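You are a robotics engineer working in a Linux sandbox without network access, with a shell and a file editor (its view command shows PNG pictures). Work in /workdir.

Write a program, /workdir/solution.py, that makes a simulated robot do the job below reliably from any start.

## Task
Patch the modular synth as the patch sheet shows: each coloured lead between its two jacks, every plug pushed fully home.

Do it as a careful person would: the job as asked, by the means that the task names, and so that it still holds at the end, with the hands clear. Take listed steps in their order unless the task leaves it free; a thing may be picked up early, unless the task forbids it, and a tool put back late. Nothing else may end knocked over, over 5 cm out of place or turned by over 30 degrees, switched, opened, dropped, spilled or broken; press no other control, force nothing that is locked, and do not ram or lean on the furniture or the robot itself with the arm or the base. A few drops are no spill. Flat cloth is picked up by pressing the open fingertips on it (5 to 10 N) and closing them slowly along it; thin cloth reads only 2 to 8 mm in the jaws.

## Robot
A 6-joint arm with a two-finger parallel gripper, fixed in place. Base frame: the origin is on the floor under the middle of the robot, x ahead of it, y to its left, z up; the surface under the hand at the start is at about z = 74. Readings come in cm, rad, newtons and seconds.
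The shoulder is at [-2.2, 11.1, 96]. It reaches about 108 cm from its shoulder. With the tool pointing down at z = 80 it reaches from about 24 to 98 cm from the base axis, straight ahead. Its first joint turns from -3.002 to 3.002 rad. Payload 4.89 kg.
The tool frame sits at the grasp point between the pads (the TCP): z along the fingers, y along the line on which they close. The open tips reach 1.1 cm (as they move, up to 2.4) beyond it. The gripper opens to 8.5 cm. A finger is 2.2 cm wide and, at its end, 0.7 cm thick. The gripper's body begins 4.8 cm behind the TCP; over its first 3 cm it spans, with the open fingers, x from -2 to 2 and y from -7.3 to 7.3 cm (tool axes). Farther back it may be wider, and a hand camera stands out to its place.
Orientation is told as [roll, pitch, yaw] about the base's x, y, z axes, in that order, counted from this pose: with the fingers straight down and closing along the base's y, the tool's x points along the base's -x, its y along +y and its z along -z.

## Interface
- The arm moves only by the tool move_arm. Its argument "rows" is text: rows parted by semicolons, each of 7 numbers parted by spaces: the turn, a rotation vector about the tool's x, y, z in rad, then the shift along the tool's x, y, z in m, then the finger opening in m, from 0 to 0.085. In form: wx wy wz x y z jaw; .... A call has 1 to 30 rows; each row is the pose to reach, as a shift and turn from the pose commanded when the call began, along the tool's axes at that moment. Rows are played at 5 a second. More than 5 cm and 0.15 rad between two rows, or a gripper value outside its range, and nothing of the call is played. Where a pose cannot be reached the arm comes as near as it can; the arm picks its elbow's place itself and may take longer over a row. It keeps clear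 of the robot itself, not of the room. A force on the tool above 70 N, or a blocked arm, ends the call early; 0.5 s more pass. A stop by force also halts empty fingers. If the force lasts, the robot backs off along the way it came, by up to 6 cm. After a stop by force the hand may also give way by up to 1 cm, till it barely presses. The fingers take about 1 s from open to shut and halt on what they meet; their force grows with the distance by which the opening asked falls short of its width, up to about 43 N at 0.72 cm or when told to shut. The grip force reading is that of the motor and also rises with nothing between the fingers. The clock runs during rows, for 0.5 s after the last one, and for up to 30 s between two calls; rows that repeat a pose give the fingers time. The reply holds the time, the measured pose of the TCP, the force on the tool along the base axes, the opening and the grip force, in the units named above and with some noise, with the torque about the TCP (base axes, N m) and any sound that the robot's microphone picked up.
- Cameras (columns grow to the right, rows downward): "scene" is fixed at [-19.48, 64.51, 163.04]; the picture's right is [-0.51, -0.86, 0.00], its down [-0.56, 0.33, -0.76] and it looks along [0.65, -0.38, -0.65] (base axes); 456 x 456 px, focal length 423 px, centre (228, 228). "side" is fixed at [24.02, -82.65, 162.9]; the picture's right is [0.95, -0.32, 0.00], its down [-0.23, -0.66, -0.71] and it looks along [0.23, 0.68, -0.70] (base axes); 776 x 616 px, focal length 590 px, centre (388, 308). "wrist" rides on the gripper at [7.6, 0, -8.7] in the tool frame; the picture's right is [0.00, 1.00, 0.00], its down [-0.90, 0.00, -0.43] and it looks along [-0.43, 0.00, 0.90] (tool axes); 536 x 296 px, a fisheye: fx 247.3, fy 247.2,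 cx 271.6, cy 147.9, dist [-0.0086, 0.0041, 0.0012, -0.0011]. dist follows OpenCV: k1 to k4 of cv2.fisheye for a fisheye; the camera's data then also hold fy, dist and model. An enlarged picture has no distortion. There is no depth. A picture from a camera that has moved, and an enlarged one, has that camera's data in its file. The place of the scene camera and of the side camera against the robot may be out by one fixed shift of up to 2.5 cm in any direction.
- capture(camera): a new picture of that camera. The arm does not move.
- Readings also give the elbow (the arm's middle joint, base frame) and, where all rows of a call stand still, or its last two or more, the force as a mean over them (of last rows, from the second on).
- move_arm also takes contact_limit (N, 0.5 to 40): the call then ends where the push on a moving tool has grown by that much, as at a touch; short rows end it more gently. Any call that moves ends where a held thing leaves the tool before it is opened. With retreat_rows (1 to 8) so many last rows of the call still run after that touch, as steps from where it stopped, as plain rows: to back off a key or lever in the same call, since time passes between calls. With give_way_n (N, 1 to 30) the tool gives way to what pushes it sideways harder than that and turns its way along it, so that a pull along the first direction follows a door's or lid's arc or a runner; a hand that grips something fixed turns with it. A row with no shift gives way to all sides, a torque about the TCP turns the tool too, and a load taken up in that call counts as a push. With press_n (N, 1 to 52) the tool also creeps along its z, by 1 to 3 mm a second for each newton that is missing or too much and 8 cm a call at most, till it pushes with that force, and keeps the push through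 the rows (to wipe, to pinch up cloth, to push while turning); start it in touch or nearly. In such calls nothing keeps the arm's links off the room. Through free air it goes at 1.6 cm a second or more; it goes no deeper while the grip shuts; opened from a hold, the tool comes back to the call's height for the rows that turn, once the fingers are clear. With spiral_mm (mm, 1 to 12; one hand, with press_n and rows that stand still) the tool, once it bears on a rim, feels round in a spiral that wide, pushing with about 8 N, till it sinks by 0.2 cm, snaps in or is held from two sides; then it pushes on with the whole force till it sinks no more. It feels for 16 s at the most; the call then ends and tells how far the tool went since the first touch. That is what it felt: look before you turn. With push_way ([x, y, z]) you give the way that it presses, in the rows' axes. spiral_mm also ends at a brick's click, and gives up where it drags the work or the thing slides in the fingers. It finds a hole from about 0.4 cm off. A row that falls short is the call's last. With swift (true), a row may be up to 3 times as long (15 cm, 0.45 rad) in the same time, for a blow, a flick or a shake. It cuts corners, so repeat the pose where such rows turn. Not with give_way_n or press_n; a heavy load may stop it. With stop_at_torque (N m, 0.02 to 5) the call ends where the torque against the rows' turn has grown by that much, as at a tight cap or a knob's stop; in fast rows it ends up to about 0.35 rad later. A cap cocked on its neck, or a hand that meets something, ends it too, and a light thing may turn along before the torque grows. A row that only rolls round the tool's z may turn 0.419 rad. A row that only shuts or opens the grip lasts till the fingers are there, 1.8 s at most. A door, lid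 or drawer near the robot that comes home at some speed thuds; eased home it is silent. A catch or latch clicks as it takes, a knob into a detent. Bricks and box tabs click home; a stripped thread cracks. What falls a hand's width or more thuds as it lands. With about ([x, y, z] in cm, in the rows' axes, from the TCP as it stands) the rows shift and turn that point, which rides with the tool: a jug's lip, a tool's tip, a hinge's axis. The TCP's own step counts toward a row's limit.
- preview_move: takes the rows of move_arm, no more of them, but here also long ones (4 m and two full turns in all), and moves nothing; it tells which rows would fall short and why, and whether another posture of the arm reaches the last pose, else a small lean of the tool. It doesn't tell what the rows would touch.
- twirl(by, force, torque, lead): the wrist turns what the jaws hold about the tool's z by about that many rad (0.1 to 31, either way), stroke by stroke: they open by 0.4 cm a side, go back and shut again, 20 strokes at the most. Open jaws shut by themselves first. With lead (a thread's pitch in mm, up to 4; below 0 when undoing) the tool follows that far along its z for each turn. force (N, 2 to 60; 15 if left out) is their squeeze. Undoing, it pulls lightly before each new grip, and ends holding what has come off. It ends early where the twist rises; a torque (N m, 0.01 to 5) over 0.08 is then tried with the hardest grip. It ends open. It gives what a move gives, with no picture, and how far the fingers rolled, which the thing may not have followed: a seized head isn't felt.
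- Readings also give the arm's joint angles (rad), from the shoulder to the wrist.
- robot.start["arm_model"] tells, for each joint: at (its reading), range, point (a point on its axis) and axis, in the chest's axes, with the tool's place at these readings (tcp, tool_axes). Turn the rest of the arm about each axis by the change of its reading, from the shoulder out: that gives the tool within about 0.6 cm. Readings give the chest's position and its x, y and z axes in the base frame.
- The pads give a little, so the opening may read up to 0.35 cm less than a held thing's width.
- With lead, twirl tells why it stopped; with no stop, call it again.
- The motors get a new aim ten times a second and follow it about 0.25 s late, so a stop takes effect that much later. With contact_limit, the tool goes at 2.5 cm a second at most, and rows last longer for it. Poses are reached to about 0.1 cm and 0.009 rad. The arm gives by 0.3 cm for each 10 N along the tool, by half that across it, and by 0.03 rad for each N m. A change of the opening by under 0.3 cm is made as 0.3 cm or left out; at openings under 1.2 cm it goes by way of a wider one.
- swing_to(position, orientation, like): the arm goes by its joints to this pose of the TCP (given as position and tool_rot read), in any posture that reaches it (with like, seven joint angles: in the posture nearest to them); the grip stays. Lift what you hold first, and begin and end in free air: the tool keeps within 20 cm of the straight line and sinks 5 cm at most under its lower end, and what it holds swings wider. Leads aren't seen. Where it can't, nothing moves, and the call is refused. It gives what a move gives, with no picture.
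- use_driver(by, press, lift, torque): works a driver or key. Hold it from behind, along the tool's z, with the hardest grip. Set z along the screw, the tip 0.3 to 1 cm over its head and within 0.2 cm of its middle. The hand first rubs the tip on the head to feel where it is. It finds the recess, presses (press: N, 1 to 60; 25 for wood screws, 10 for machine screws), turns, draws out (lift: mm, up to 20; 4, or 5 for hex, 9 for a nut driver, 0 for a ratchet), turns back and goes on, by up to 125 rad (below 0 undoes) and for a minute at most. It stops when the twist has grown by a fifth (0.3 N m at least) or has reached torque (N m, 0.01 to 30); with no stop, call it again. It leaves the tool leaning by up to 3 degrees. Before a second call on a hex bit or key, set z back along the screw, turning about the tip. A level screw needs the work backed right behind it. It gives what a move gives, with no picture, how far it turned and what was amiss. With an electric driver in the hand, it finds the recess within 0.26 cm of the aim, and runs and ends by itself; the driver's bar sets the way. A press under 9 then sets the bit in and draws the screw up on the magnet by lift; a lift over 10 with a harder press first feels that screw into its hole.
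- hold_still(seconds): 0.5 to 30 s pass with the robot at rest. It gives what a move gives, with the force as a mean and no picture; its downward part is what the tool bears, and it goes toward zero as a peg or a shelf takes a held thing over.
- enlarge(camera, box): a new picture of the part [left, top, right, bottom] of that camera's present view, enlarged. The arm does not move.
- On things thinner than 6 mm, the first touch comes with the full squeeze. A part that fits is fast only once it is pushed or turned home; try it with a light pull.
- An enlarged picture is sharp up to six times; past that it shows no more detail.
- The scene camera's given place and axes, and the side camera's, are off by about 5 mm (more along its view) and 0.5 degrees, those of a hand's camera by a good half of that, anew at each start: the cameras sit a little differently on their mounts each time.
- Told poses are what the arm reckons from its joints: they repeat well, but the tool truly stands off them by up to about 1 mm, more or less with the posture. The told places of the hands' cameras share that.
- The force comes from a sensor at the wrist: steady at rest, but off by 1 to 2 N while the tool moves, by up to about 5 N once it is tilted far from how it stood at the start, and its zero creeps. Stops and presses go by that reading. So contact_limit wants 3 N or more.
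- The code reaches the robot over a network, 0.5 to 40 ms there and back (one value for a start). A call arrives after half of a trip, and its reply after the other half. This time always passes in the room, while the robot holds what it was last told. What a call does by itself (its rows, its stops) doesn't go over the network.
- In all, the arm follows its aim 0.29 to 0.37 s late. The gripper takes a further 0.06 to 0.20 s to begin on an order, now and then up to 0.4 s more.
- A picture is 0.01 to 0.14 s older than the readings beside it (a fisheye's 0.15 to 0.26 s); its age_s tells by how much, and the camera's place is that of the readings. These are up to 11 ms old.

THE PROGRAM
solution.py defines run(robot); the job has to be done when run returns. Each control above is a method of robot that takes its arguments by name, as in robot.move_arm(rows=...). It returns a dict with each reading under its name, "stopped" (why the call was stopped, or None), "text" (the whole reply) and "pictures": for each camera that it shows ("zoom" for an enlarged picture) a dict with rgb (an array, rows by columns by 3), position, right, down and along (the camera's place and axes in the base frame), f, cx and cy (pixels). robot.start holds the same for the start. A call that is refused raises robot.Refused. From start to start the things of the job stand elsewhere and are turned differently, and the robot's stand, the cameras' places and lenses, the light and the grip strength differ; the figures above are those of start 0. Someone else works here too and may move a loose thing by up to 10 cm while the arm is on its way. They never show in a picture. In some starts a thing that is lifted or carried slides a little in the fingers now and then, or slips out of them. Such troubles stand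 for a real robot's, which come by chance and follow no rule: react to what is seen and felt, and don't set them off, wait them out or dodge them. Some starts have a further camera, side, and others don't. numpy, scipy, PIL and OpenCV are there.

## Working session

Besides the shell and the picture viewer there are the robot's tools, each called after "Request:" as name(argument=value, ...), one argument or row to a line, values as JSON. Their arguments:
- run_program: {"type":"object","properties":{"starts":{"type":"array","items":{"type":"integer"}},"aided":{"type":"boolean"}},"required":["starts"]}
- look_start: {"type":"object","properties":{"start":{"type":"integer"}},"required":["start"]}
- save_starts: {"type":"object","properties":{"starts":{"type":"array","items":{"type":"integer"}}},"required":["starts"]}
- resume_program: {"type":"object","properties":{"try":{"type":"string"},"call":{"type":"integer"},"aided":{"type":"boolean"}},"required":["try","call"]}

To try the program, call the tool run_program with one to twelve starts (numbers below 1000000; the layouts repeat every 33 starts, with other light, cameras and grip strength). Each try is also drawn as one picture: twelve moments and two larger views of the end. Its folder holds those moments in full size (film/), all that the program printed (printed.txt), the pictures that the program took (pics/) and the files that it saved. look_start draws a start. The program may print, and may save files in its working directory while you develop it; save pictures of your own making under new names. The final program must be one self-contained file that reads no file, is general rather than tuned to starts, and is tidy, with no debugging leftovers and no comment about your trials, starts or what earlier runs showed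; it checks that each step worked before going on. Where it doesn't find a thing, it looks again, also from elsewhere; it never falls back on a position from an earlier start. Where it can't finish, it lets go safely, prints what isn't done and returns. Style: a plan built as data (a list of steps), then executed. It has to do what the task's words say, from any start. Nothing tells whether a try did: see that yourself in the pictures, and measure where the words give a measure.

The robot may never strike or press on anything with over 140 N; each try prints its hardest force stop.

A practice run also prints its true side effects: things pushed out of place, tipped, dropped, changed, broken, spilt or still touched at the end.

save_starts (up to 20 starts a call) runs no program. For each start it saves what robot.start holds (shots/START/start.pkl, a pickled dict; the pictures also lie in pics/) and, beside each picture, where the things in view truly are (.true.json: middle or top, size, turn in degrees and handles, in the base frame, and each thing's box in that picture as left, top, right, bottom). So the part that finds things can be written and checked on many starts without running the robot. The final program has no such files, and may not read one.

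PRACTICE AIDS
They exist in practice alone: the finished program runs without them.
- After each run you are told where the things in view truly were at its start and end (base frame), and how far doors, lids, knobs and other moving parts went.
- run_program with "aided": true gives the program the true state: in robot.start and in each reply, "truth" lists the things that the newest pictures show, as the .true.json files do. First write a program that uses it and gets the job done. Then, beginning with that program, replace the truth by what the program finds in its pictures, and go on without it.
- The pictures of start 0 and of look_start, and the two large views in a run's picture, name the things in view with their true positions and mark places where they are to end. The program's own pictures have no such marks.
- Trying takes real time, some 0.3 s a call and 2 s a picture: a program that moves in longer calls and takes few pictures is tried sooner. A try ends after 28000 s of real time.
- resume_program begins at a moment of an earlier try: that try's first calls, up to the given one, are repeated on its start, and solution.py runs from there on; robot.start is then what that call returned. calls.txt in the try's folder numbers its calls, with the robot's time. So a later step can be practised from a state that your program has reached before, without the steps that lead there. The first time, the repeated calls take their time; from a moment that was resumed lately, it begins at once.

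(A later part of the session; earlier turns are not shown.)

```bash
cd /workdir && ls && wc -l src/*.py devlog.py && cat src/a_geom.py src/b_synth.py
```

```text
base.py
body.py
c1.py
c2.py
c3.py
c4.py
c5.py
dev.py
devlog.py
f1.py
f2.py
f3.py
f4.py
f5.py
f6.py
g1.py
g2.py
g3.py
g4.py
g5.py
k.py
lay.py
mine
mk.sh
mkset.py
mont.py
pics
resume.py
runs
sh.py
shots
solution.py
src
src_old14
start0
t1.py
t2.py
t3.py
t4.py
t5.py
t6.py
tr.py
  104 src/a_geom.py
  197 src/b_synth.py
  277 src/c_plug.py
   17 src/d_sheet.py
  130 src/e_hand.py
  621 src/f_job.py
   42 devlog.py
 1388 total
import functools
import itertools
from collections import namedtuple

import cv2
import numpy as np
from scipy import ndimage
from scipy.optimize import least_squares
from scipy.spatial import cKDTree
from scipy.spatial.transform import Rotation

UP = np.array([0.0, 0.0, 1.0])
TOOL_DOWN = np.diag([-1.0, 1.0, -1.0])
TABLE_Z, BOARD_Z = 74.0, 74.9
SYNTH_TOP_Z = 88.0
TOP_LENGTH, TOP_DEPTH = 43.0, 10.0
JACKS, JACK_PITCH, JACK_BELOW_TOP = 16, 2.65, 3.3


def unit(v):
    v = np.asarray(v, float)
    return v / np.linalg.norm(v, axis=-1, keepdims=True)


def heading(angle):
    return np.array([np.cos(angle), np.sin(angle), 0.0])


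def bearing(v):
    return np.arctan2(v[1], v[0])


def wrap(angle):
    return (angle + np.pi) % (2 * np.pi) - np.pi


def tool_axes(yaw, lean=0.0):
    """Fingers down, camera trailing the heading yaw; lean tips the fingers forward along it."""
    return Rotation.from_euler("yz", [-lean, yaw]).as_matrix() @ TOOL_DOWN


class View:
    """A picture with its camera, optionally corrected by a mounting error (shift, turn)."""

    def __init__(self, picture, mount=None):
        self.picture = picture
        self.rgb = picture["rgb"]
        self.position = np.array(picture["position"], float)
        self.axes = np.column_stack([picture["right"], picture["down"], picture["along"]])
        if mount is not None:
            self.position = self.position + self.axes @ mount[:3]
            self.axes = self.axes @ Rotation.from_rotvec(mount[3:]).as_matrix()
        self.focal = np.array([picture["f"], picture.get("fy", picture["f"])])
        self.centre = np.array([picture["cx"], picture["cy"]]) - 0.5
        self.dist = picture["dist"] if picture.get("model") == "fisheye" else None

    def project(self, points):
        q = (np.asarray(points, float) - self.position) @ self.axes
        if self.dist is None:
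            return self.centre + self.focal * q[..., :2] / np.maximum(q[..., 2:], 1e-3)
        radius = np.hypot(q[..., :1], q[..., 1:2]) + 1e-9
        angle = np.arctan2(radius, q[..., 2:])
        bent = angle * (1 + sum(k * angle ** (2 * i + 2) for i, k in enumerate(self.dist)))
        return self.centre + self.focal * bent * q[..., :2] / radius

    def ray(self, pixels):
        xy = (np.asarray(pixels, float) - self.centre) / self.focal
        return unit(np.concatenate([xy, np.ones_like(xy[..., :1])], -1)) @ self.axes.T

    def sample(self, points, image=None):
        """The picture's values at a grid of points in space, and where it shows them."""
        image = self.rgb if image is None else image
        uv = self.project(points).astype(np.float32)
        height, width = image.shape[:2]
        seen = (uv[..., 0] >= 0) & (uv[..., 0] <= width - 1) & (uv[..., 1] >= 0) & (uv[..., 1] <= height - 1)
        return cv2.remap(image, uv[..., 0], uv[..., 1], cv2.INTER_LINEAR, borderMode=cv2.BORDER_REPLICATE), seen


def grid(origin, across, down, width, height, step):
    """Points on a plane, as an image whose columns run along `across` and rows along `down`."""
    columns, rows = np.meshgrid(np.arange(0, width, step), np.arange(0, height, step))
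    return np.asarray(origin, float) + columns[..., None] * np.asarray(across) + rows[..., None] * np.asarray(down)


class Panel:
    """The synth's front: the middle of the jack row and the way into the jacks."""

    def __init__(self, middle, yaw):
        self.middle, self.yaw = np.array(middle, float), yaw
        self.inward = heading(yaw)
        self.right = heading(yaw - np.pi / 2)

    def point(self, right, out, up=0.0):
        return self.middle + right * self.right - out * self.inward + up * UP

    def local(self, points):
        offset = np.asarray(points) - self.middle
        return np.stack([offset @ self.right, -offset @ self.inward, offset[..., 2]], -1)

    def offset(self, jack):
        return (jack - (JACKS - 1) / 2) * JACK_PITCH

    def jack(self, jack, out=0.0):
        return self.point(self.offset(jack), out)


def synth_candidates(views, count=4):
    """Rough panel poses, best first, from the synth's dark top against the bright bench."""
    points = grid([-60, -120, SYNTH_TOP_Z], [1, 0, 0], [0, 1, 0], 190, 240, 1.0)
    total, weight = np.zeros(points.shape[:2]), np.zeros(points.shape[:2])
    for view in views:
        smooth = cv2.GaussianBlur(view.rgb, (0, 0), 1.0).astype(np.float32)
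        rgb, seen = view.sample(points, smooth)
        value = rgb.max(-1)
        colourful = (value - rgb.min(-1)) / (value + 20)
        bright = np.percentile(smooth.max(-1), 75)
        total += seen * np.clip((0.75 - value / bright) * 6, 0, 1) * np.clip((0.4 - colourful) * 6, 0, 1)
        weight += seen
    reach = np.hypot(points[..., 0], points[..., 1])
    dark = np.where(weight > 0, total / np.maximum(weight, 1), 0.4).astype(np.float32)
    x, y = np.meshgrid(np.arange(-32, 33), np.arange(-32, 33))
    yaws = np.radians(np.arange(0, 180, 2))
    scores = []
    for yaw in yaws:
        depth, length = np.abs(x * np.cos(yaw) + y * np.sin(yaw)), np.abs(y * np.cos(yaw) - x * np.sin(yaw))
        outside = np.maximum(depth - TOP_DEPTH / 2, length - TOP_LENGTH / 2)
        top, rim = np.clip(0.5 - outside, 0, 1), np.clip(outside, 0, 1) * np.clip(6 - outside, 0, 1)
        score = cv2.filter2D(dark, -1, (top / top.sum() - rim / rim.sum()).astype(np.float32))
        scores.append(np.where((reach > 40) & (reach < 105), score, -1))
    best, best_yaw = np.max(scores, 0), np.argmax(scores, 0)
    panels = []
    for _ in range(count):
        cell = np.unravel_index(best.argmax(), best.shape)
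        centre, yaw = points[cell], yaws[best_yaw[cell]]
        if heading(yaw) @ centre < 0:
            yaw -= np.pi
        panels.append(Panel(centre - heading(yaw) * TOP_DEPTH / 2 - JACK_BELOW_TOP * UP, yaw))
        best[np.linalg.norm(points - centre, axis=-1) < 15] = -1
    return panels


def peak_offset(scores, row, column):
    """Where, as columns and rows from that cell, a parabola through its neighbours has its top."""
    lines = scores[row, column - 1:column + 2], scores[row - 1:row + 2, column]
    return np.array([(after - before) / (2 * (2 * peak - before - after) + 1e-9) for before, peak, after in lines])


def jack_spots(view, panel, step, span=8.0):
    """Pixels where the view shows a ring round a dark hole, with their match scores."""
    half = JACKS * JACK_PITCH / 2 + span
    points = grid(panel.point(-half, 0, span), panel.right, -UP, 2 * half, 2 * span, step)
    grey = cv2.cvtColor(view.rgb, cv2.COLOR_RGB2GRAY).astype(np.float32)
    front, seen = view.sample(points, cv2.GaussianBlur(grey, (0, 0), 0.7))
    size = int(0.5 / step)
    radius = np.hypot(*np.meshgrid(*[np.arange(-size, size + 1) * step] * 2))
    ring = np.clip((radius - 0.21) / (2 * step) + 0.5, 0, 1).astype(np.float32)
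    disc = (radius < 0.44).astype(np.float32)
    kernel = disc * (ring - (ring * disc).sum() / disc.sum())
    mean = cv2.filter2D(front, -1, disc / disc.sum())
    spread = np.sqrt(np.maximum(cv2.filter2D(front ** 2, -1, disc / disc.sum()) - mean ** 2, 0) + 9)
    match = cv2.filter2D(front, -1, kernel) / (spread * np.sqrt(disc.sum() * (kernel ** 2).sum()))
    match *= ndimage.minimum_filter(seen, 2 * size + 1, mode="constant")
    spots, scores = [], []
    for row, column in np.argwhere((match > 0.72) & (match == ndimage.maximum_filter(match, size))):
        spots.append(points[row, column] + step * peak_offset(match, row, column) @ [panel.right, -UP])
        scores.append(match[row, column])
    return np.reshape(spots, (-1, 3)), np.array(scores)


def fit_panel(sightings, panel, mount, free_mount=False):
    """Least squares over (picture, jack numbers, pixels); gives the panel, the mount and the rms miss."""
    def unpack(x):
        return Panel(x[:3], x[3]), (x[4:] if free_mount else mount)

    def misses(x):
        trial, trial_mount = unpack(x)
        parts = []
        for picture, jacks, pixels in sightings:
            view = View(picture, trial_mount)
            places = trial.middle + np.outer(trial.offset(jacks), trial.right)
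            reach = np.linalg.norm(places - view.position, axis=1, keepdims=True)
            parts.append(((view.project(places) - pixels) / view.focal * reach).ravel())
        return np.concatenate(parts)

    def residuals(x):
        prior = x[4:] / np.repeat([0.3, 0.006], 3) * 0.03 if free_mount else []
        return np.concatenate([misses(x), prior])

    first = np.concatenate([panel.middle, [panel.yaw], mount if free_mount else []])
    best = least_squares(residuals, first, loss="soft_l1", f_scale=0.05, x_scale="jac").x
    return *unpack(best), np.sqrt(np.mean(misses(best) ** 2))


def jack_order(points, tolerance):
    """The points that stand in a row as the jacks do, from the first to the last jack, and their jack numbers."""
    best, numbers = [], []
    for first in points:
        for last in points[points[:, 0] > first[0] + 20 * tolerance]:
            along = unit(last - first)
            in_line = np.abs((points - first) @ [-along[1], along[0]]) < tolerance
            row = np.flatnonzero(in_line & (points[:, 0] >= first[0]) & (points[:, 0] <= last[0]))
            if len(row) <= max(len(best), 0.7 * JACKS):
                continue
            row = row[np.argsort(points[row, 0])]
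            gaps = np.diff(points[row, 0])
            steps = np.round(gaps / np.median(gaps))
            if steps.min() < 1 or steps.sum() != JACKS - 1:
                continue
            slots = np.concatenate([[0], np.cumsum(steps)]).astype(int)
            uneven = np.polyval(np.polyfit(slots, points[row, 0], 2), slots) - points[row, 0]
            if np.abs(uneven).max() < 0.2 * np.median(gaps):
                best, numbers = row, slots
    return best, numbers


def find_jack_row(view, panel):
    """The panel from one view of the whole row of jacks, or None."""
    spots, _ = jack_spots(view, panel, 0.07)
    row, jacks = jack_order(panel.local(spots)[:, [0, 2]], 0.2)
    if len(row) == 0:
        return None
    found, _, miss = fit_panel([(view.picture, jacks, view.project(spots[row]))], panel, None)
    return found if miss < 0.08 and abs(found.middle[2] - panel.middle[2]) < 4 else None


def sight_jacks(view, panel, tolerance):
    """(picture, jack numbers, pixels) for the jacks that the view shows near their expected places."""
    spots, scores = jack_spots(view, panel, 0.03, span=tolerance + 0.6)
    local = panel.local(spots)
    jacks = np.round(local[:, 0] / JACK_PITCH + (JACKS - 1) / 2)
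    miss = np.column_stack([local[:, 0] - panel.offset(jacks), local[:, 2]])
    good = (np.linalg.norm(miss, axis=1) < tolerance) & (jacks >= 0) & (jacks < JACKS) & (scores > 0.8)
    if good.any():
        good &= np.linalg.norm(miss - np.median(miss[good], axis=0), axis=1) < 0.35
    return view.picture, jacks[good], view.project(spots[good])


class PanelPrint:
    """The lettering above the jacks, by which the synth is followed while its jacks fill up."""

    STEP, HALF_LENGTH, LOW, HIGH, PATCH = 0.05, 21.0, 0.6, 3.0, 3.0

    def __init__(self, views, panel):
        images, seen = zip(*[self.front(view, panel, 0.0) for view in views])
        rights = np.arange(images[0].shape[1]) * self.STEP - self.HALF_LENGTH
        nearness = [mask / (1 + np.abs(rights - panel.local(view.position)[0])) for view, mask in zip(views, seen)]
        self.image = np.choose(np.argmax(nearness, 0), images)

    def front(self, view, panel, margin):
        corner = panel.point(-self.HALF_LENGTH - margin, 0, self.HIGH + margin)
        size = 2 * (self.HALF_LENGTH + margin) - self.STEP / 2, self.HIGH - self.LOW + 2 * margin - self.STEP / 2
        grey = np.log(cv2.cvtColor(view.rgb, cv2.COLOR_RGB2GRAY).astype(np.float32) + 40)
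        image, seen = view.sample(grid(corner, panel.right, -UP, *size, self.STEP), grey)
        return cv2.GaussianBlur(image, (0, 0), 1.2) - cv2.GaussianBlur(image, (0, 0), 6), seen

    def matches(self, view, panel, margin):
        """Places on the panel (right, up) and the rays along which the view sees them."""
        image, seen = self.front(view, panel, margin)
        width, spare = round(self.PATCH / self.STEP), round(2 * margin / self.STEP)
        places, found = [], []
        for column in range(0, self.image.shape[1] - width + 1, width // 2):
            window = slice(column, column + width + spare)
            if not seen[seen.shape[0] // 2, window][spare // 2:spare // 2 + width].all():
                continue
            score = cv2.matchTemplate(image[:, window], self.image[:, column:column + width], cv2.TM_CCOEFF_NORMED)
            row, across = np.unravel_index(score.argmax(), score.shape)
            if score.max() > 0.6 and 0 < row < spare and 0 < across < spare:
                shift = (peak_offset(score, row, across) + [across, row]) * self.STEP - margin
                places.append([column * self.STEP + self.PATCH / 2 - self.HALF_LENGTH, (self.LOW + self.HIGH) / 2])
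                found.append(panel.point(places[-1][0] + shift[0], 0, places[-1][1] - shift[1]))
        return np.reshape(places, (-1, 2)), unit(np.reshape(found, (-1, 3)) - view.position)

    def follow(self, views, panel):
        """The panel as it stands in these views, or None if its lettering is not near the place given."""
        for margin in (2.0, 0.4):
            sightings = [(view.position, *self.matches(view, panel, margin)) for view in views]

            def moved(x):
                return Panel(panel.point(x[0], x[1]), panel.yaw + x[2])

            def misses(x):
                trial = moved(x)
                return np.vstack([np.cross(trial.middle + places @ [trial.right, UP] - eye, rays)
                                  for eye, places, rays in sightings])

            change = np.zeros(3)
            for scale in (0.3, 0.03):
                change = least_squares(lambda x: np.append(misses(x), x * [0.003, 0.003, 0.5]), change, loss="cauchy",
                                       f_scale=scale, x_scale=[1, 1, 0.05]).x
            agreed = np.linalg.norm(misses(change), axis=1) < 0.08 + margin / 10
            if agreed.sum() < max(4, 0.6 * len(agreed)):
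                return None
            panel = moved(change)
        return panel

    def search(self, view, panel):
        """The panel, if the view shows its lettering anywhere within a hand's width of the place given."""
        moves = itertools.product(np.arange(-12, 13, 3), np.arange(-12, 13, 2), np.radians(np.arange(-24, 25, 6)))
        trials = [Panel(panel.point(right, out), panel.yaw + turn) for right, out, turn in moves]
        trials.sort(key=lambda trial: -len(self.matches(view, trial, 2.0)[0]))
        return next(filter(None, (self.follow([view], trial) for trial in trials[:10])), None)
```

```bash
cd /workdir && cat src/c_plug.py src/d_sheet.py src/e_hand.py
```

```text
# Colours as red, green and blue against the strongest of the three.
COLOURS = {
    "blue": (0.35, 0.59, 1.0), "yellow": (1.0, 0.87, 0.2), "green": (0.48, 1.0, 0.48), "red": (1.0, 0.27, 0.23),
    "orange": (1.0, 0.58, 0.19), "purple": (0.78, 0.45, 1.0), "pink": (1.0, 0.62, 0.74),
}
BENCH_COLOURS = [(1.0, 0.85, 0.64), (1.0, 0.9, 0.72), (1.0, 0.96, 0.86), (0.97, 1.0, 0.93), (0.88, 0.95, 1.0)]
SHADED_WOOD = (1.0, 0.8, 0.53)
COLOUR_STEP = 3
EDGE_SOFT, MATCH = 15, 0.8
CONTRASTS = np.array([[1.5, 0.0, 0.15], [-1.5, 1.0, 0.15], [0.0, -1.0, 0.15]])

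# A plug along its axis, counted from the barrel's front face: pin, barrel, then a tapering sleeve.
PIN_LENGTH, BARREL_LENGTH, BARREL_RADIUS = 1.4, 2.6, 0.475
SLEEVE_LENGTH, SLEEVE_RADII, CABLE_RADIUS = 1.1, (0.39, 0.27), 0.2


class Plug:
    """The middle of the barrel's front face and the way the pin points."""

    def __init__(self, face, axis):
        self.face, self.axis = np.array(face, float), unit(axis)
        self.yaw, self.rise = bearing(self.axis), np.arcsin(self.axis[2])
        self.middle = self.at(-BARREL_LENGTH / 2)

    def at(self, along):
        return self.face + np.multiply.outer(along, self.axis)


@functools.cache
def colour_tables():
    """For each lead colour, a table over RGB: 1 where a pixel looks like it in any light, 0 where it doesn't."""
    size = 255 // COLOUR_STEP + 1

    def distances(tints, darkest, brightest, sheen=0.0):
        shades = np.ones((size,) * 3, bool)
        light = np.arange(darkest, brightest)[:, None]
        for tint in np.array(tints):
            for white in np.linspace(0, sheen, 16):
                rgb = light * (tint + white * np.clip(light / 200, 1, 2) * (1 - tint))
                shades[tuple((np.minimum(rgb, 253) // COLOUR_STEP).astype(int).T)] = False
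        return COLOUR_STEP * ndimage.distance_transform_edt(shades).astype(np.float32)

    def nearer(own, other):
        tolerance = 10 + 0.2 * COLOUR_STEP * np.indices(own.shape).max(0)
        margin = np.clip(0.5 + (other - own) / (other + own + 6), 0, 1)
        return (margin * np.clip(2 - 1.5 * own / tolerance, 0, 1)).astype(np.float32)

    away = {name: distances([tint], 35, 450 if name == "pink" else 330, 0.17) for name, tint in COLOURS.items()}
    bench = np.minimum(distances(BENCH_COLOURS, 0, 340), distances([SHADED_WOOD], 0, 230))
    tables = {name: nearer(own, np.min([bench] + [away[rival] for rival in away if rival != name], 0))
              for name, own in away.items()}
    return tables | {None: nearer(np.min(list(away.values()), 0), bench)}


def colour_map(view, colour=None):
    """How much each pixel looks like the lead of that colour (or like any lead), blurred rim included."""
    shades = tuple(np.moveaxis(cv2.GaussianBlur(view.rgb, (0, 0), 0.6) // COLOUR_STEP, -1, 0))
    tables = colour_tables()
    return np.minimum(tables[None][shades], cv2.dilate(tables[colour][shades], np.ones((3, 3), np.uint8)))


def plan_view(view, colour, points):
    """At a grid of points: how much they look like the colour, and the sharp edges there as double-angle vectors."""
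    evidence, seen = view.sample(points, colour_map(view, colour))
    tints = view.sample(points, cv2.GaussianBlur(view.rgb, (0, 0), 0.6))[0] @ CONTRASTS
    sharp = cv2.GaussianBlur(tints, (0, 0), 0.5) - cv2.GaussianBlur(tints, (0, 0), 2.0)
    down, across = np.gradient(sharp, axis=(0, 1))
    edges = ((across + 1j * down) ** 2).sum(-1)
    edges /= np.abs(edges) + EDGE_SOFT
    return np.dstack([evidence, edges.real, edges.imag]).astype(np.float32) * seen[..., None]


def spot_plugs(view, colour, centre, size, height):
    """(score, plug) for each plug of that colour lying level at about that height, best first."""
    step = 0.08
    points = grid([centre[0] - size / 2, centre[1] - size / 2, height], [1, 0, 0], [0, 1, 0], size, size, step)
    plan = plan_view(view, colour, points)
    share, around = cv2.blur(plan[..., 0], (13, 13)), cv2.blur(plan[..., 0], (41, 41))
    cells = np.argwhere((share > 0.15) & (around < 0.65))[:, ::-1]
    if len(cells) == 0:
        return []
    cells = cells[np.argsort(-share[cells[:, 1], cells[:, 0]])[:20000]].astype(np.float32)

    def read(alongs, asides, yaw):
        """The mean of the colour, and of the edges that run along the heading, at those places on a plug."""
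        places = np.add.outer(alongs, 1j * np.array(asides)).ravel() * np.exp(1j * yaw) / step
        probes = cells[:, None] + np.column_stack([places.real, places.imag]).astype(np.float32)
        level, *edge = cv2.reduce(cv2.remap(plan, probes, None, cv2.INTER_LINEAR), 1, cv2.REDUCE_AVG)[:, 0].T
        return level, -edge[0] * np.cos(2 * yaw) - edge[1] * np.sin(2 * yaw)

    yaws = np.radians(np.arange(0, 360, 5))
    barrel, pin = np.linspace(-1.0, 1.0, 5), [1.7, 2.0, 2.3]
    scores = []
    for yaw in yaws:
        edges = [read(barrel, [BARREL_RADIUS], yaw)[1], read(barrel, [-BARREL_RADIUS], yaw)[1],
                 read([-1.7, -1.9, -2.1], [-0.33, 0.33], yaw)[1], read(pin, [-0.16, 0.16], yaw)[1],
                 -read([1.3, 1.4], [-0.3, 0.3], yaw)[1]]
        shape = 0.7 * np.mean(edges, 0) + 0.3 * np.min(edges[:2], 0)
        flanks = [read(barrel, [aside], yaw)[0] for aside in (-0.3, 0.3)]
        neck = read([-1.6, -2.0, -2.4, -2.8], [0], yaw)[0]
        outside = np.max([read(np.subtract(pin, 0.1), [-0.3, 0, 0.3], yaw)[0],
                          *[read(np.linspace(-2.4, 1, 5), [aside], yaw)[0] for aside in (-0.72, 0.72)]], 0)
        tinted = np.clip(np.minimum(np.mean(flanks, 0), 0.25 + 2 * neck) - outside, 0, 1)
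        solid = np.clip(np.min([*flanks, neck], 0) - outside, 0, 1)
        scores.append(0.7 * shape * np.sqrt(tinted) + 0.3 * solid)
    best, best_yaw = np.max(scores, 0), yaws[np.argmax(scores, 0)]
    places, found = points[0, 0] + step * np.pad(cells, ((0, 0), (0, 1))), []
    while best.max() > 0.1 and len(found) < 6:
        index = best.argmax()
        axis = heading(best_yaw[index])
        found.append((best[index], Plug(places[index] + axis * BARREL_LENGTH / 2, axis)))
        best[np.linalg.norm(places - places[index], axis=1) < 0.9] = 0
    return found


def outline(plug, eye):
    """Points on the plug's outline as seen from the eye, and the outward direction at each."""
    sight = unit(plug.middle - eye)
    side = unit(np.cross(plug.axis, sight))
    ahead = unit(np.cross(sight, side))
    barrel = np.linspace(-0.25, 0.25 - BARREL_LENGTH, 8)
    sleeve = np.linspace(0.35, 0.85, 3)
    along = np.concatenate([barrel, -BARREL_LENGTH - sleeve * SLEEVE_LENGTH])
    radii = np.concatenate([np.full(8, BARREL_RADIUS), np.interp(sleeve, [0, 1], SLEEVE_RADII)])
    points = [plug.at(along) + sign * radii[:, None] * side for sign in (1, -1)]
    normals = [np.tile(sign * side, (len(along), 1)) for sign in (1, -1)]
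    bulge = np.cross(side, plug.axis)
    bulge *= np.sign(bulge @ ahead)
    across = np.array([-0.7, -0.6, -0.5, 0.5, 0.6, 0.7])[:, None]
    points.append(plug.face + BARREL_RADIUS * (across * side + np.sqrt(1 - across ** 2) * bulge))
    normals.append(np.tile(ahead, (len(across), 1)))
    return np.vstack(points), np.vstack(normals)


def edge_offsets(view, evidence, points, normals, reach):
    """How far out along each normal there is a sharp edge, best one that the colour ends at, and how clear it is."""
    step = 0.015
    offsets = np.arange(-reach - 0.2, reach + 0.2, step)
    probes = points[:, None] + offsets[None, :, None] * normals[:, None]
    tints = view.sample(probes)[0] @ CONTRASTS

    def slope(profile, blur):
        return ndimage.gaussian_filter1d(profile, blur / step, axis=1, order=1) * blur / step * np.sqrt(2 * np.pi)

    fine, coarse = (np.linalg.norm(slope(tints, blur), axis=2) for blur in (0.035, 0.1))
    sharp = np.maximum(fine - 0.35 * coarse, 0)
    ending = np.maximum(-slope(view.sample(probes, evidence)[0], 0.06), 0)
    strength = sharp / (sharp + 15) * (0.4 + ending) * (np.abs(offsets) <= reach)
    peak = (strength * (1 - 0.3 * np.abs(offsets) / reach)).argmax(1)
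    weight = (sharp * (np.abs(offsets - offsets[peak, None]) < 0.08)) ** 3
    return (weight * offsets).sum(1) / (weight.sum(1) + 1e-12), strength.max(1)


def fit_plug(views, colour, plug):
    """Fit the plug's outline to several views; gives the plug and, for each view, the share of it that matched."""
    maps = [colour_map(view, colour) for view in views]
    for reach in (0.3, 0.2, 0.15, 0.12):
        side = unit(np.cross(UP, plug.axis))
        lift = np.cross(plug.axis, side)
        edges = []
        for view, evidence in zip(views, maps):
            points, normals = outline(plug, view.position)
            offsets, clarity = edge_offsets(view, evidence, points, normals, reach)
            edges.append((view.position, unit(points + offsets[:, None] * normals - view.position), normals, clarity > 0.1))

        def moved(x):
            axis = unit(plug.axis + x[3] * side + x[4] * lift)
            return Plug(plug.middle + x[:3] + axis * BARREL_LENGTH / 2, axis)

        def misses(x):
            parts = []
            for eye, rays, normals, clear in edges:
                points = outline(moved(x), eye)[0] - eye
                parts.append(((points - rays * (points * rays).sum(1)[:, None]) * normals).sum(1) * clear)
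            return np.array(parts)

        change = least_squares(lambda x: np.append(misses(x), x * [0.02, 0.02, 0.02, 0.05, 0.05]), np.zeros(5),
                               loss="cauchy", f_scale=reach / 5).x
        matched = (np.abs(misses(change)) < 0.06) & [edge[3] for edge in edges]
        plug = moved(change)
    return plug, matched.mean(1)


def plug_contrast(view, evidence, plug):
    """How clearly the view shows the plug's outline just there."""
    return np.sqrt(edge_offsets(view, evidence, *outline(plug, view.position), 0.03)[1]).mean()


def has_colour(views, plug, colour):
    """Whether much of the plug is of that colour, and less of it of any other."""
    shades = []
    for view in views:
        points, normals = outline(plug, view.position)
        shades.append(view.sample(np.stack([points - depth * normals for depth in (0.12, 0.25, 0.4)]))[0])
    shades = tuple(np.reshape(shades, (-1, 3)).T // COLOUR_STEP)
    shares = {name: colour_tables()[name][shades].mean() for name in COLOURS}
    return shares[colour] >= max(0.12, *shares.values())


def place_plugs(views, colour, centre, size):
    """The plugs of that colour, lying at about the centre's height, that a pair of views agrees on; best first."""
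    maps = [colour_map(view, colour) for view in views]
    guesses = [(score, first, guess) for first, view in enumerate(views)
               for score, guess in spot_plugs(view, colour, centre, size, centre[2])[:4] if score > 0.17]
    fits = []
    for _, first, guess in sorted(guesses, key=lambda entry: -entry[0])[:6]:
        eye, sight = views[first].position, guess.face - views[first].position
        trials = [Plug(eye + sight * (z - eye[2]) / sight[2], guess.axis) for z in centre[2] + np.arange(-1.4, 4, 0.2)]
        guess = max(trials, key=lambda trial: plug_contrast(views[first - 1], maps[first - 1], trial))
        fits.append(fit_plug(views, colour, guess))
    plugs = []
    for plug, matches in sorted(fits, key=lambda fit: -fit[1].mean()):
        new = all(np.linalg.norm(plug.middle - other.middle) > 0.9 and np.linalg.norm(
            np.cross(plug.middle - other.middle, other.axis)) > 0.6 for other in plugs)
        if matches.mean() > 0.86 and new and plug.middle[2] > TABLE_Z and has_colour(views, plug, colour):
            plug.m = matches  # dev
            plugs.append(plug)
    return plugs


def jack_gap(views, colour, jack, inward):
    """How far the plug of that colour in the jack stands out from the panel; None if there is none."""
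    fits = [fit_plug(views, colour, Plug(jack - out * inward, inward)) for out in (0.1, 0.6, 1.1)]
    plug, matches = max(fits, key=lambda fit: fit[1].mean())
    match = matches.mean()
    gap = (jack - plug.face) @ inward
    inside = np.linalg.norm(plug.face + gap * inward - jack) < 0.5 and gap < PIN_LENGTH
    return gap if match > MATCH and inside and has_colour(views, plug, colour) else None


def plug_ends(view, colour, plug):
    """Where along its supposed axis a view from behind shows the barrel's face and the sleeve's end, or None."""
    step, ahead = 0.02, 1.4
    side = unit(np.cross(plug.axis, plug.middle - view.position))
    top = np.cross(plug.axis, side)
    evidence = colour_map(view, colour)
    along = ahead - np.arange(0, 6.6, step)
    body, _ = view.sample(grid(plug.at(ahead) - 0.6 * side, side, -plug.axis, 1.2, 6.6, step), evidence)
    crest, _ = view.sample(grid(plug.at(ahead) + BARREL_RADIUS * top - 0.1 * side, side, -plug.axis, 0.2, 6.6, step),
                           evidence)
    window = np.concatenate([np.ones(8), [0], -np.ones(8)]) / 8
    begins = np.convolve(crest.mean(1), window, "same") * (along > -1.2)
    widths = (body > 0.5).sum(1) * step
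    narrows = -np.convolve(widths, window, "same") * (np.abs(widths - CABLE_RADIUS - SLEEVE_RADII[1]) < 0.1)
    face = along[begins.argmax()]
    narrows *= np.abs(along - face + BARREL_LENGTH + SLEEVE_LENGTH) < 0.7
    narrows[-10:] = 0
    if begins.max() < 0.25:
        return None
    return plug.at(face) + BARREL_RADIUS * top, plug.at(along[narrows.argmax()]) if narrows.max() > 0.06 else None


def lead_points(views, colour, centre, half):
    """Points in space where all the views show the lead of that colour (or any lead)."""
    maps = [colour_map(view, colour) for view in views]
    found = []
    for z in np.arange(TABLE_Z + 0.1, SYNTH_TOP_Z + 2, 0.2):
        points = grid([centre[0] - half, centre[1] - half, z], [1, 0, 0], [0, 1, 0], 2 * half, 2 * half, 0.15)
        levels = [np.multiply(*view.sample(points, evidence)) for view, evidence in zip(views, maps)]
        found.append(points[np.min(levels, 0) > 0.5])
    return np.vstack(found)


def cable_pieces(points):
    """(middle, heading) of the straight and level pieces of a cable, from points on it."""
    tree, pieces = cKDTree(points), []
    for seed in points[np.unique(np.round(points / 0.7), axis=0, return_index=True)[1]]:
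        near = points[tree.query_ball_point(seed, 1.5)]
        if len(near) >= 20:
            spread, directions = np.linalg.eigh(np.cov(near.T))
            way = directions[:, 2]
            aside = np.std(near @ unit(np.cross(UP, way) + 1e-9))
            if spread[2] > 0.45 and aside < 0.17 and np.std(near[:, 2]) < 0.55 and abs(way[2]) < 0.45:
                pieces.append((near.mean(0), bearing(way)))
    return pieces


def read_patches(view, right):
    """{colour: its two jacks} from the sheet's row of coloured dots, or None; `right` is the sheet's right."""
    disc = cv2.getStructuringElement(cv2.MORPH_ELLIPSE, (5, 5))
    solid = np.array([cv2.GaussianBlur(cv2.erode(colour_map(view, colour), disc), (0, 0), 1.5) for colour in COLOURS])
    dots = solid.max(0)
    labels, count = ndimage.label((dots > 0.25) & (dots > 0.7 * ndimage.maximum_filter(dots, 11)))
    small = [index for index, box in enumerate(ndimage.find_objects(labels), 1) if max(labels[box].shape) < 15]
    if not 2 <= len(small) <= 200:
        return None
    pixels = np.array(ndimage.center_of_mass(dots, labels, small))[:, ::-1]
    row, jacks = jack_order(pixels * np.sign(view.axes[:, 0] @ right), 3.0)
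    patches = {}
    for (x, y), jack in zip(np.round(pixels[row]).astype(int), jacks):
        patches.setdefault(list(COLOURS)[solid[:, y, x].argmax()], []).append(int(jack))
    return patches if patches and all(len(ends) == 2 for ends in patches.values()) else None


CAMERA_PLACE = np.array([7.65, 0.0, -8.7])
CAMERA_LOOK = np.array([-0.43, 0.0, 0.903])
SHOULDER = np.array([6.0, 0.0, 96.0])
WRIST_LINKS = (13.3, 10.0, 24.2)
LONGEST_STRETCH, WRIST_RANGE = 80.6, 2.93
OPEN = 8.5


class Trouble(Exception):
    """A step did not work out."""


def stretch(position, axes):
    """How far the wrist stands from the shoulder, in the arm's plane, with the tool at that pose."""
    wrist = position - WRIST_LINKS[2] * axes[:, 2] - SHOULDER
    aside = heading(bearing(wrist) - np.arcsin(min(WRIST_LINKS[0] / np.hypot(*wrist[:2]), 1)) + np.pi / 2)
    return np.linalg.norm(wrist - WRIST_LINKS[1] * unit(np.cross(axes[:, 2], aside)) - WRIST_LINKS[0] * aside)


def reaching_axes(position, yaw, lean):
    """The tool's axes, tipped away from the robot as far as it takes to reach the position."""
    hinge = unit(np.cross(position - SHOULDER, UP))
    for tilt in np.radians(np.arange(0, 61, 1)):
        axes = Rotation.from_rotvec(tilt * hinge).as_matrix() @ tool_axes(yaw, lean)
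        if stretch(position, axes) <= LONGEST_STRETCH:
            break
    return axes


def wrist_turn(position, yaw):
    """How far the hand is turned away from the arm's own direction."""
    offset = position - SHOULDER
    return wrap(yaw - bearing(offset) + np.arcsin(min(WRIST_LINKS[0] / np.hypot(*offset[:2]), 1)))


class Hand:
    """Moves the gripper by position, heading and lean, and looks through its camera."""

    def __init__(self, robot):
        self.robot = robot
        self.mount = np.zeros(6)
        self.jaw = OPEN
        self.note(robot.start)
        self.yaw, self.lean = bearing(self.axes[:, 1]) - np.pi / 2, 0.0
        self.first_pose = self.position, self.axes

    def note(self, reply):
        self.reply = reply
        self.position = np.array(reply["position"], float)
        self.axes = Rotation.from_euler("xyz", reply["tool_rot"]).as_matrix() @ TOOL_DOWN
        self.force = np.array(reply.get("mean force", reply["wrist_force"]), float)
        self.width = reply["grip_width"]
        return reply["stopped"]

    def send(self, rows, **options):
        """Play (turn, shift) rows given in the tool's axes; tells why the arm stopped early, if it did."""
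        text = "; ".join(" ".join(f"{value:.6f}" for value in (*turn, *np.divide(shift, 100), self.jaw / 100))
                         for turn, shift in rows)
        return self.note(self.robot.move_arm(rows=text, **{name: value for name, value in options.items() if value}))

    def route(self, goals, step, turn):
        """Poses along straight legs through the goals, turning the way that the wrist's range allows."""
        corners = [np.array([*self.position, wrist_turn(self.position, self.yaw), self.lean])]
        corners += [np.array([*position, wrist_turn(position, yaw), lean]) for position, yaw, lean in goals]
        poses = []
        for start, end in zip(corners, corners[1:]):
            count = int(np.ceil(max(np.linalg.norm((end - start)[:3]) / step, np.hypot(*(end - start)[3:]) / turn, 0.1)))
            for between in np.linspace(start, end, count + 1)[1:]:
                poses.append((between[:3], between[3] - wrist_turn(between[:3], 0.0), between[4]))
        return poses

    def through(self, goals, step=4.0, turn=0.11, **options):
        """Go through (position, yaw, lean) goals; tells why the arm stopped early, if it did."""
        poses = self.route(goals, step, turn)
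        poses += poses[-1:] * 2
        while poses:
            rows, last = [], Rotation.identity()
            while poses and len(rows) < 30:
                position, yaw, lean = poses[0]
                wanted = Rotation.from_matrix(self.axes.T @ reaching_axes(position, yaw, lean))
                change = (last.inv() * wanted).as_rotvec()
                part = min(1.0, 0.14 / (np.linalg.norm(change) + 1e-9))
                last = last * Rotation.from_rotvec(part * change)
                rows.append((last.as_rotvec(), (position - self.position) @ self.axes))
                if part == 1.0:
                    poses.pop(0)
            stopped = self.send(rows, **options)
            self.yaw, self.lean = yaw, lean
            if not stopped and np.linalg.norm(self.position - position) > 0.9:
                log("SHORT", self.position, position, self.reply["text"][:400])  # dev
                stopped = "the arm fell short"
            if stopped:
                self.yaw = bearing(self.axes[:, 1]) - np.pi / 2
                self.lean = np.arcsin(np.clip(-self.axes[2, 0], -1, 1))
                return stopped
        return None

    def go(self, position, yaw=None, lean=None, **options):
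        return self.through([(position, self.yaw if yaw is None else yaw, self.lean if lean is None else lean)],
                            **options)

    def nudge(self, shift, rows=1, **options):
        """Shift the aim, whatever the arm has given under load, and let the force settle."""
        parts = [*np.arange(1, rows + 1) / rows, 1, 1]
        return self.send([(np.zeros(3), part * np.asarray(shift) @ self.axes) for part in parts], **options)

    def set_jaw(self, opening):
        self.jaw = opening
        return self.nudge(np.zeros(3))

    def aim_camera(self, target, distance, yaw, lean):
        """The pose from which the camera looks straight at the target."""
        axes = tool_axes(yaw, lean)
        return target - axes @ (CAMERA_PLACE + distance * CAMERA_LOOK), yaw, lean

    def look(self):
        return View(self.robot.capture(camera="wrist")["pictures"]["wrist"], self.mount)

    def zoom(self, points):
        """An enlarged picture that holds the points."""
        lens = View(self.robot.start["pictures"]["wrist"], self.mount)
        position, axes = self.first_pose
        pixels = lens.project(position + (np.asarray(points) - self.position) @ self.axes @ axes.T)
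        size = lens.rgb.shape[1::-1]
        low = np.clip(pixels.min(0), 0, np.subtract(size, 30))
        high = np.clip(pixels.max(0), low + 30, size)
        box = [int(round(value)) for value in (*low, *high)]
        return View(self.robot.enlarge(camera="wrist", box=box)["pictures"]["zoom"], self.mount)
```

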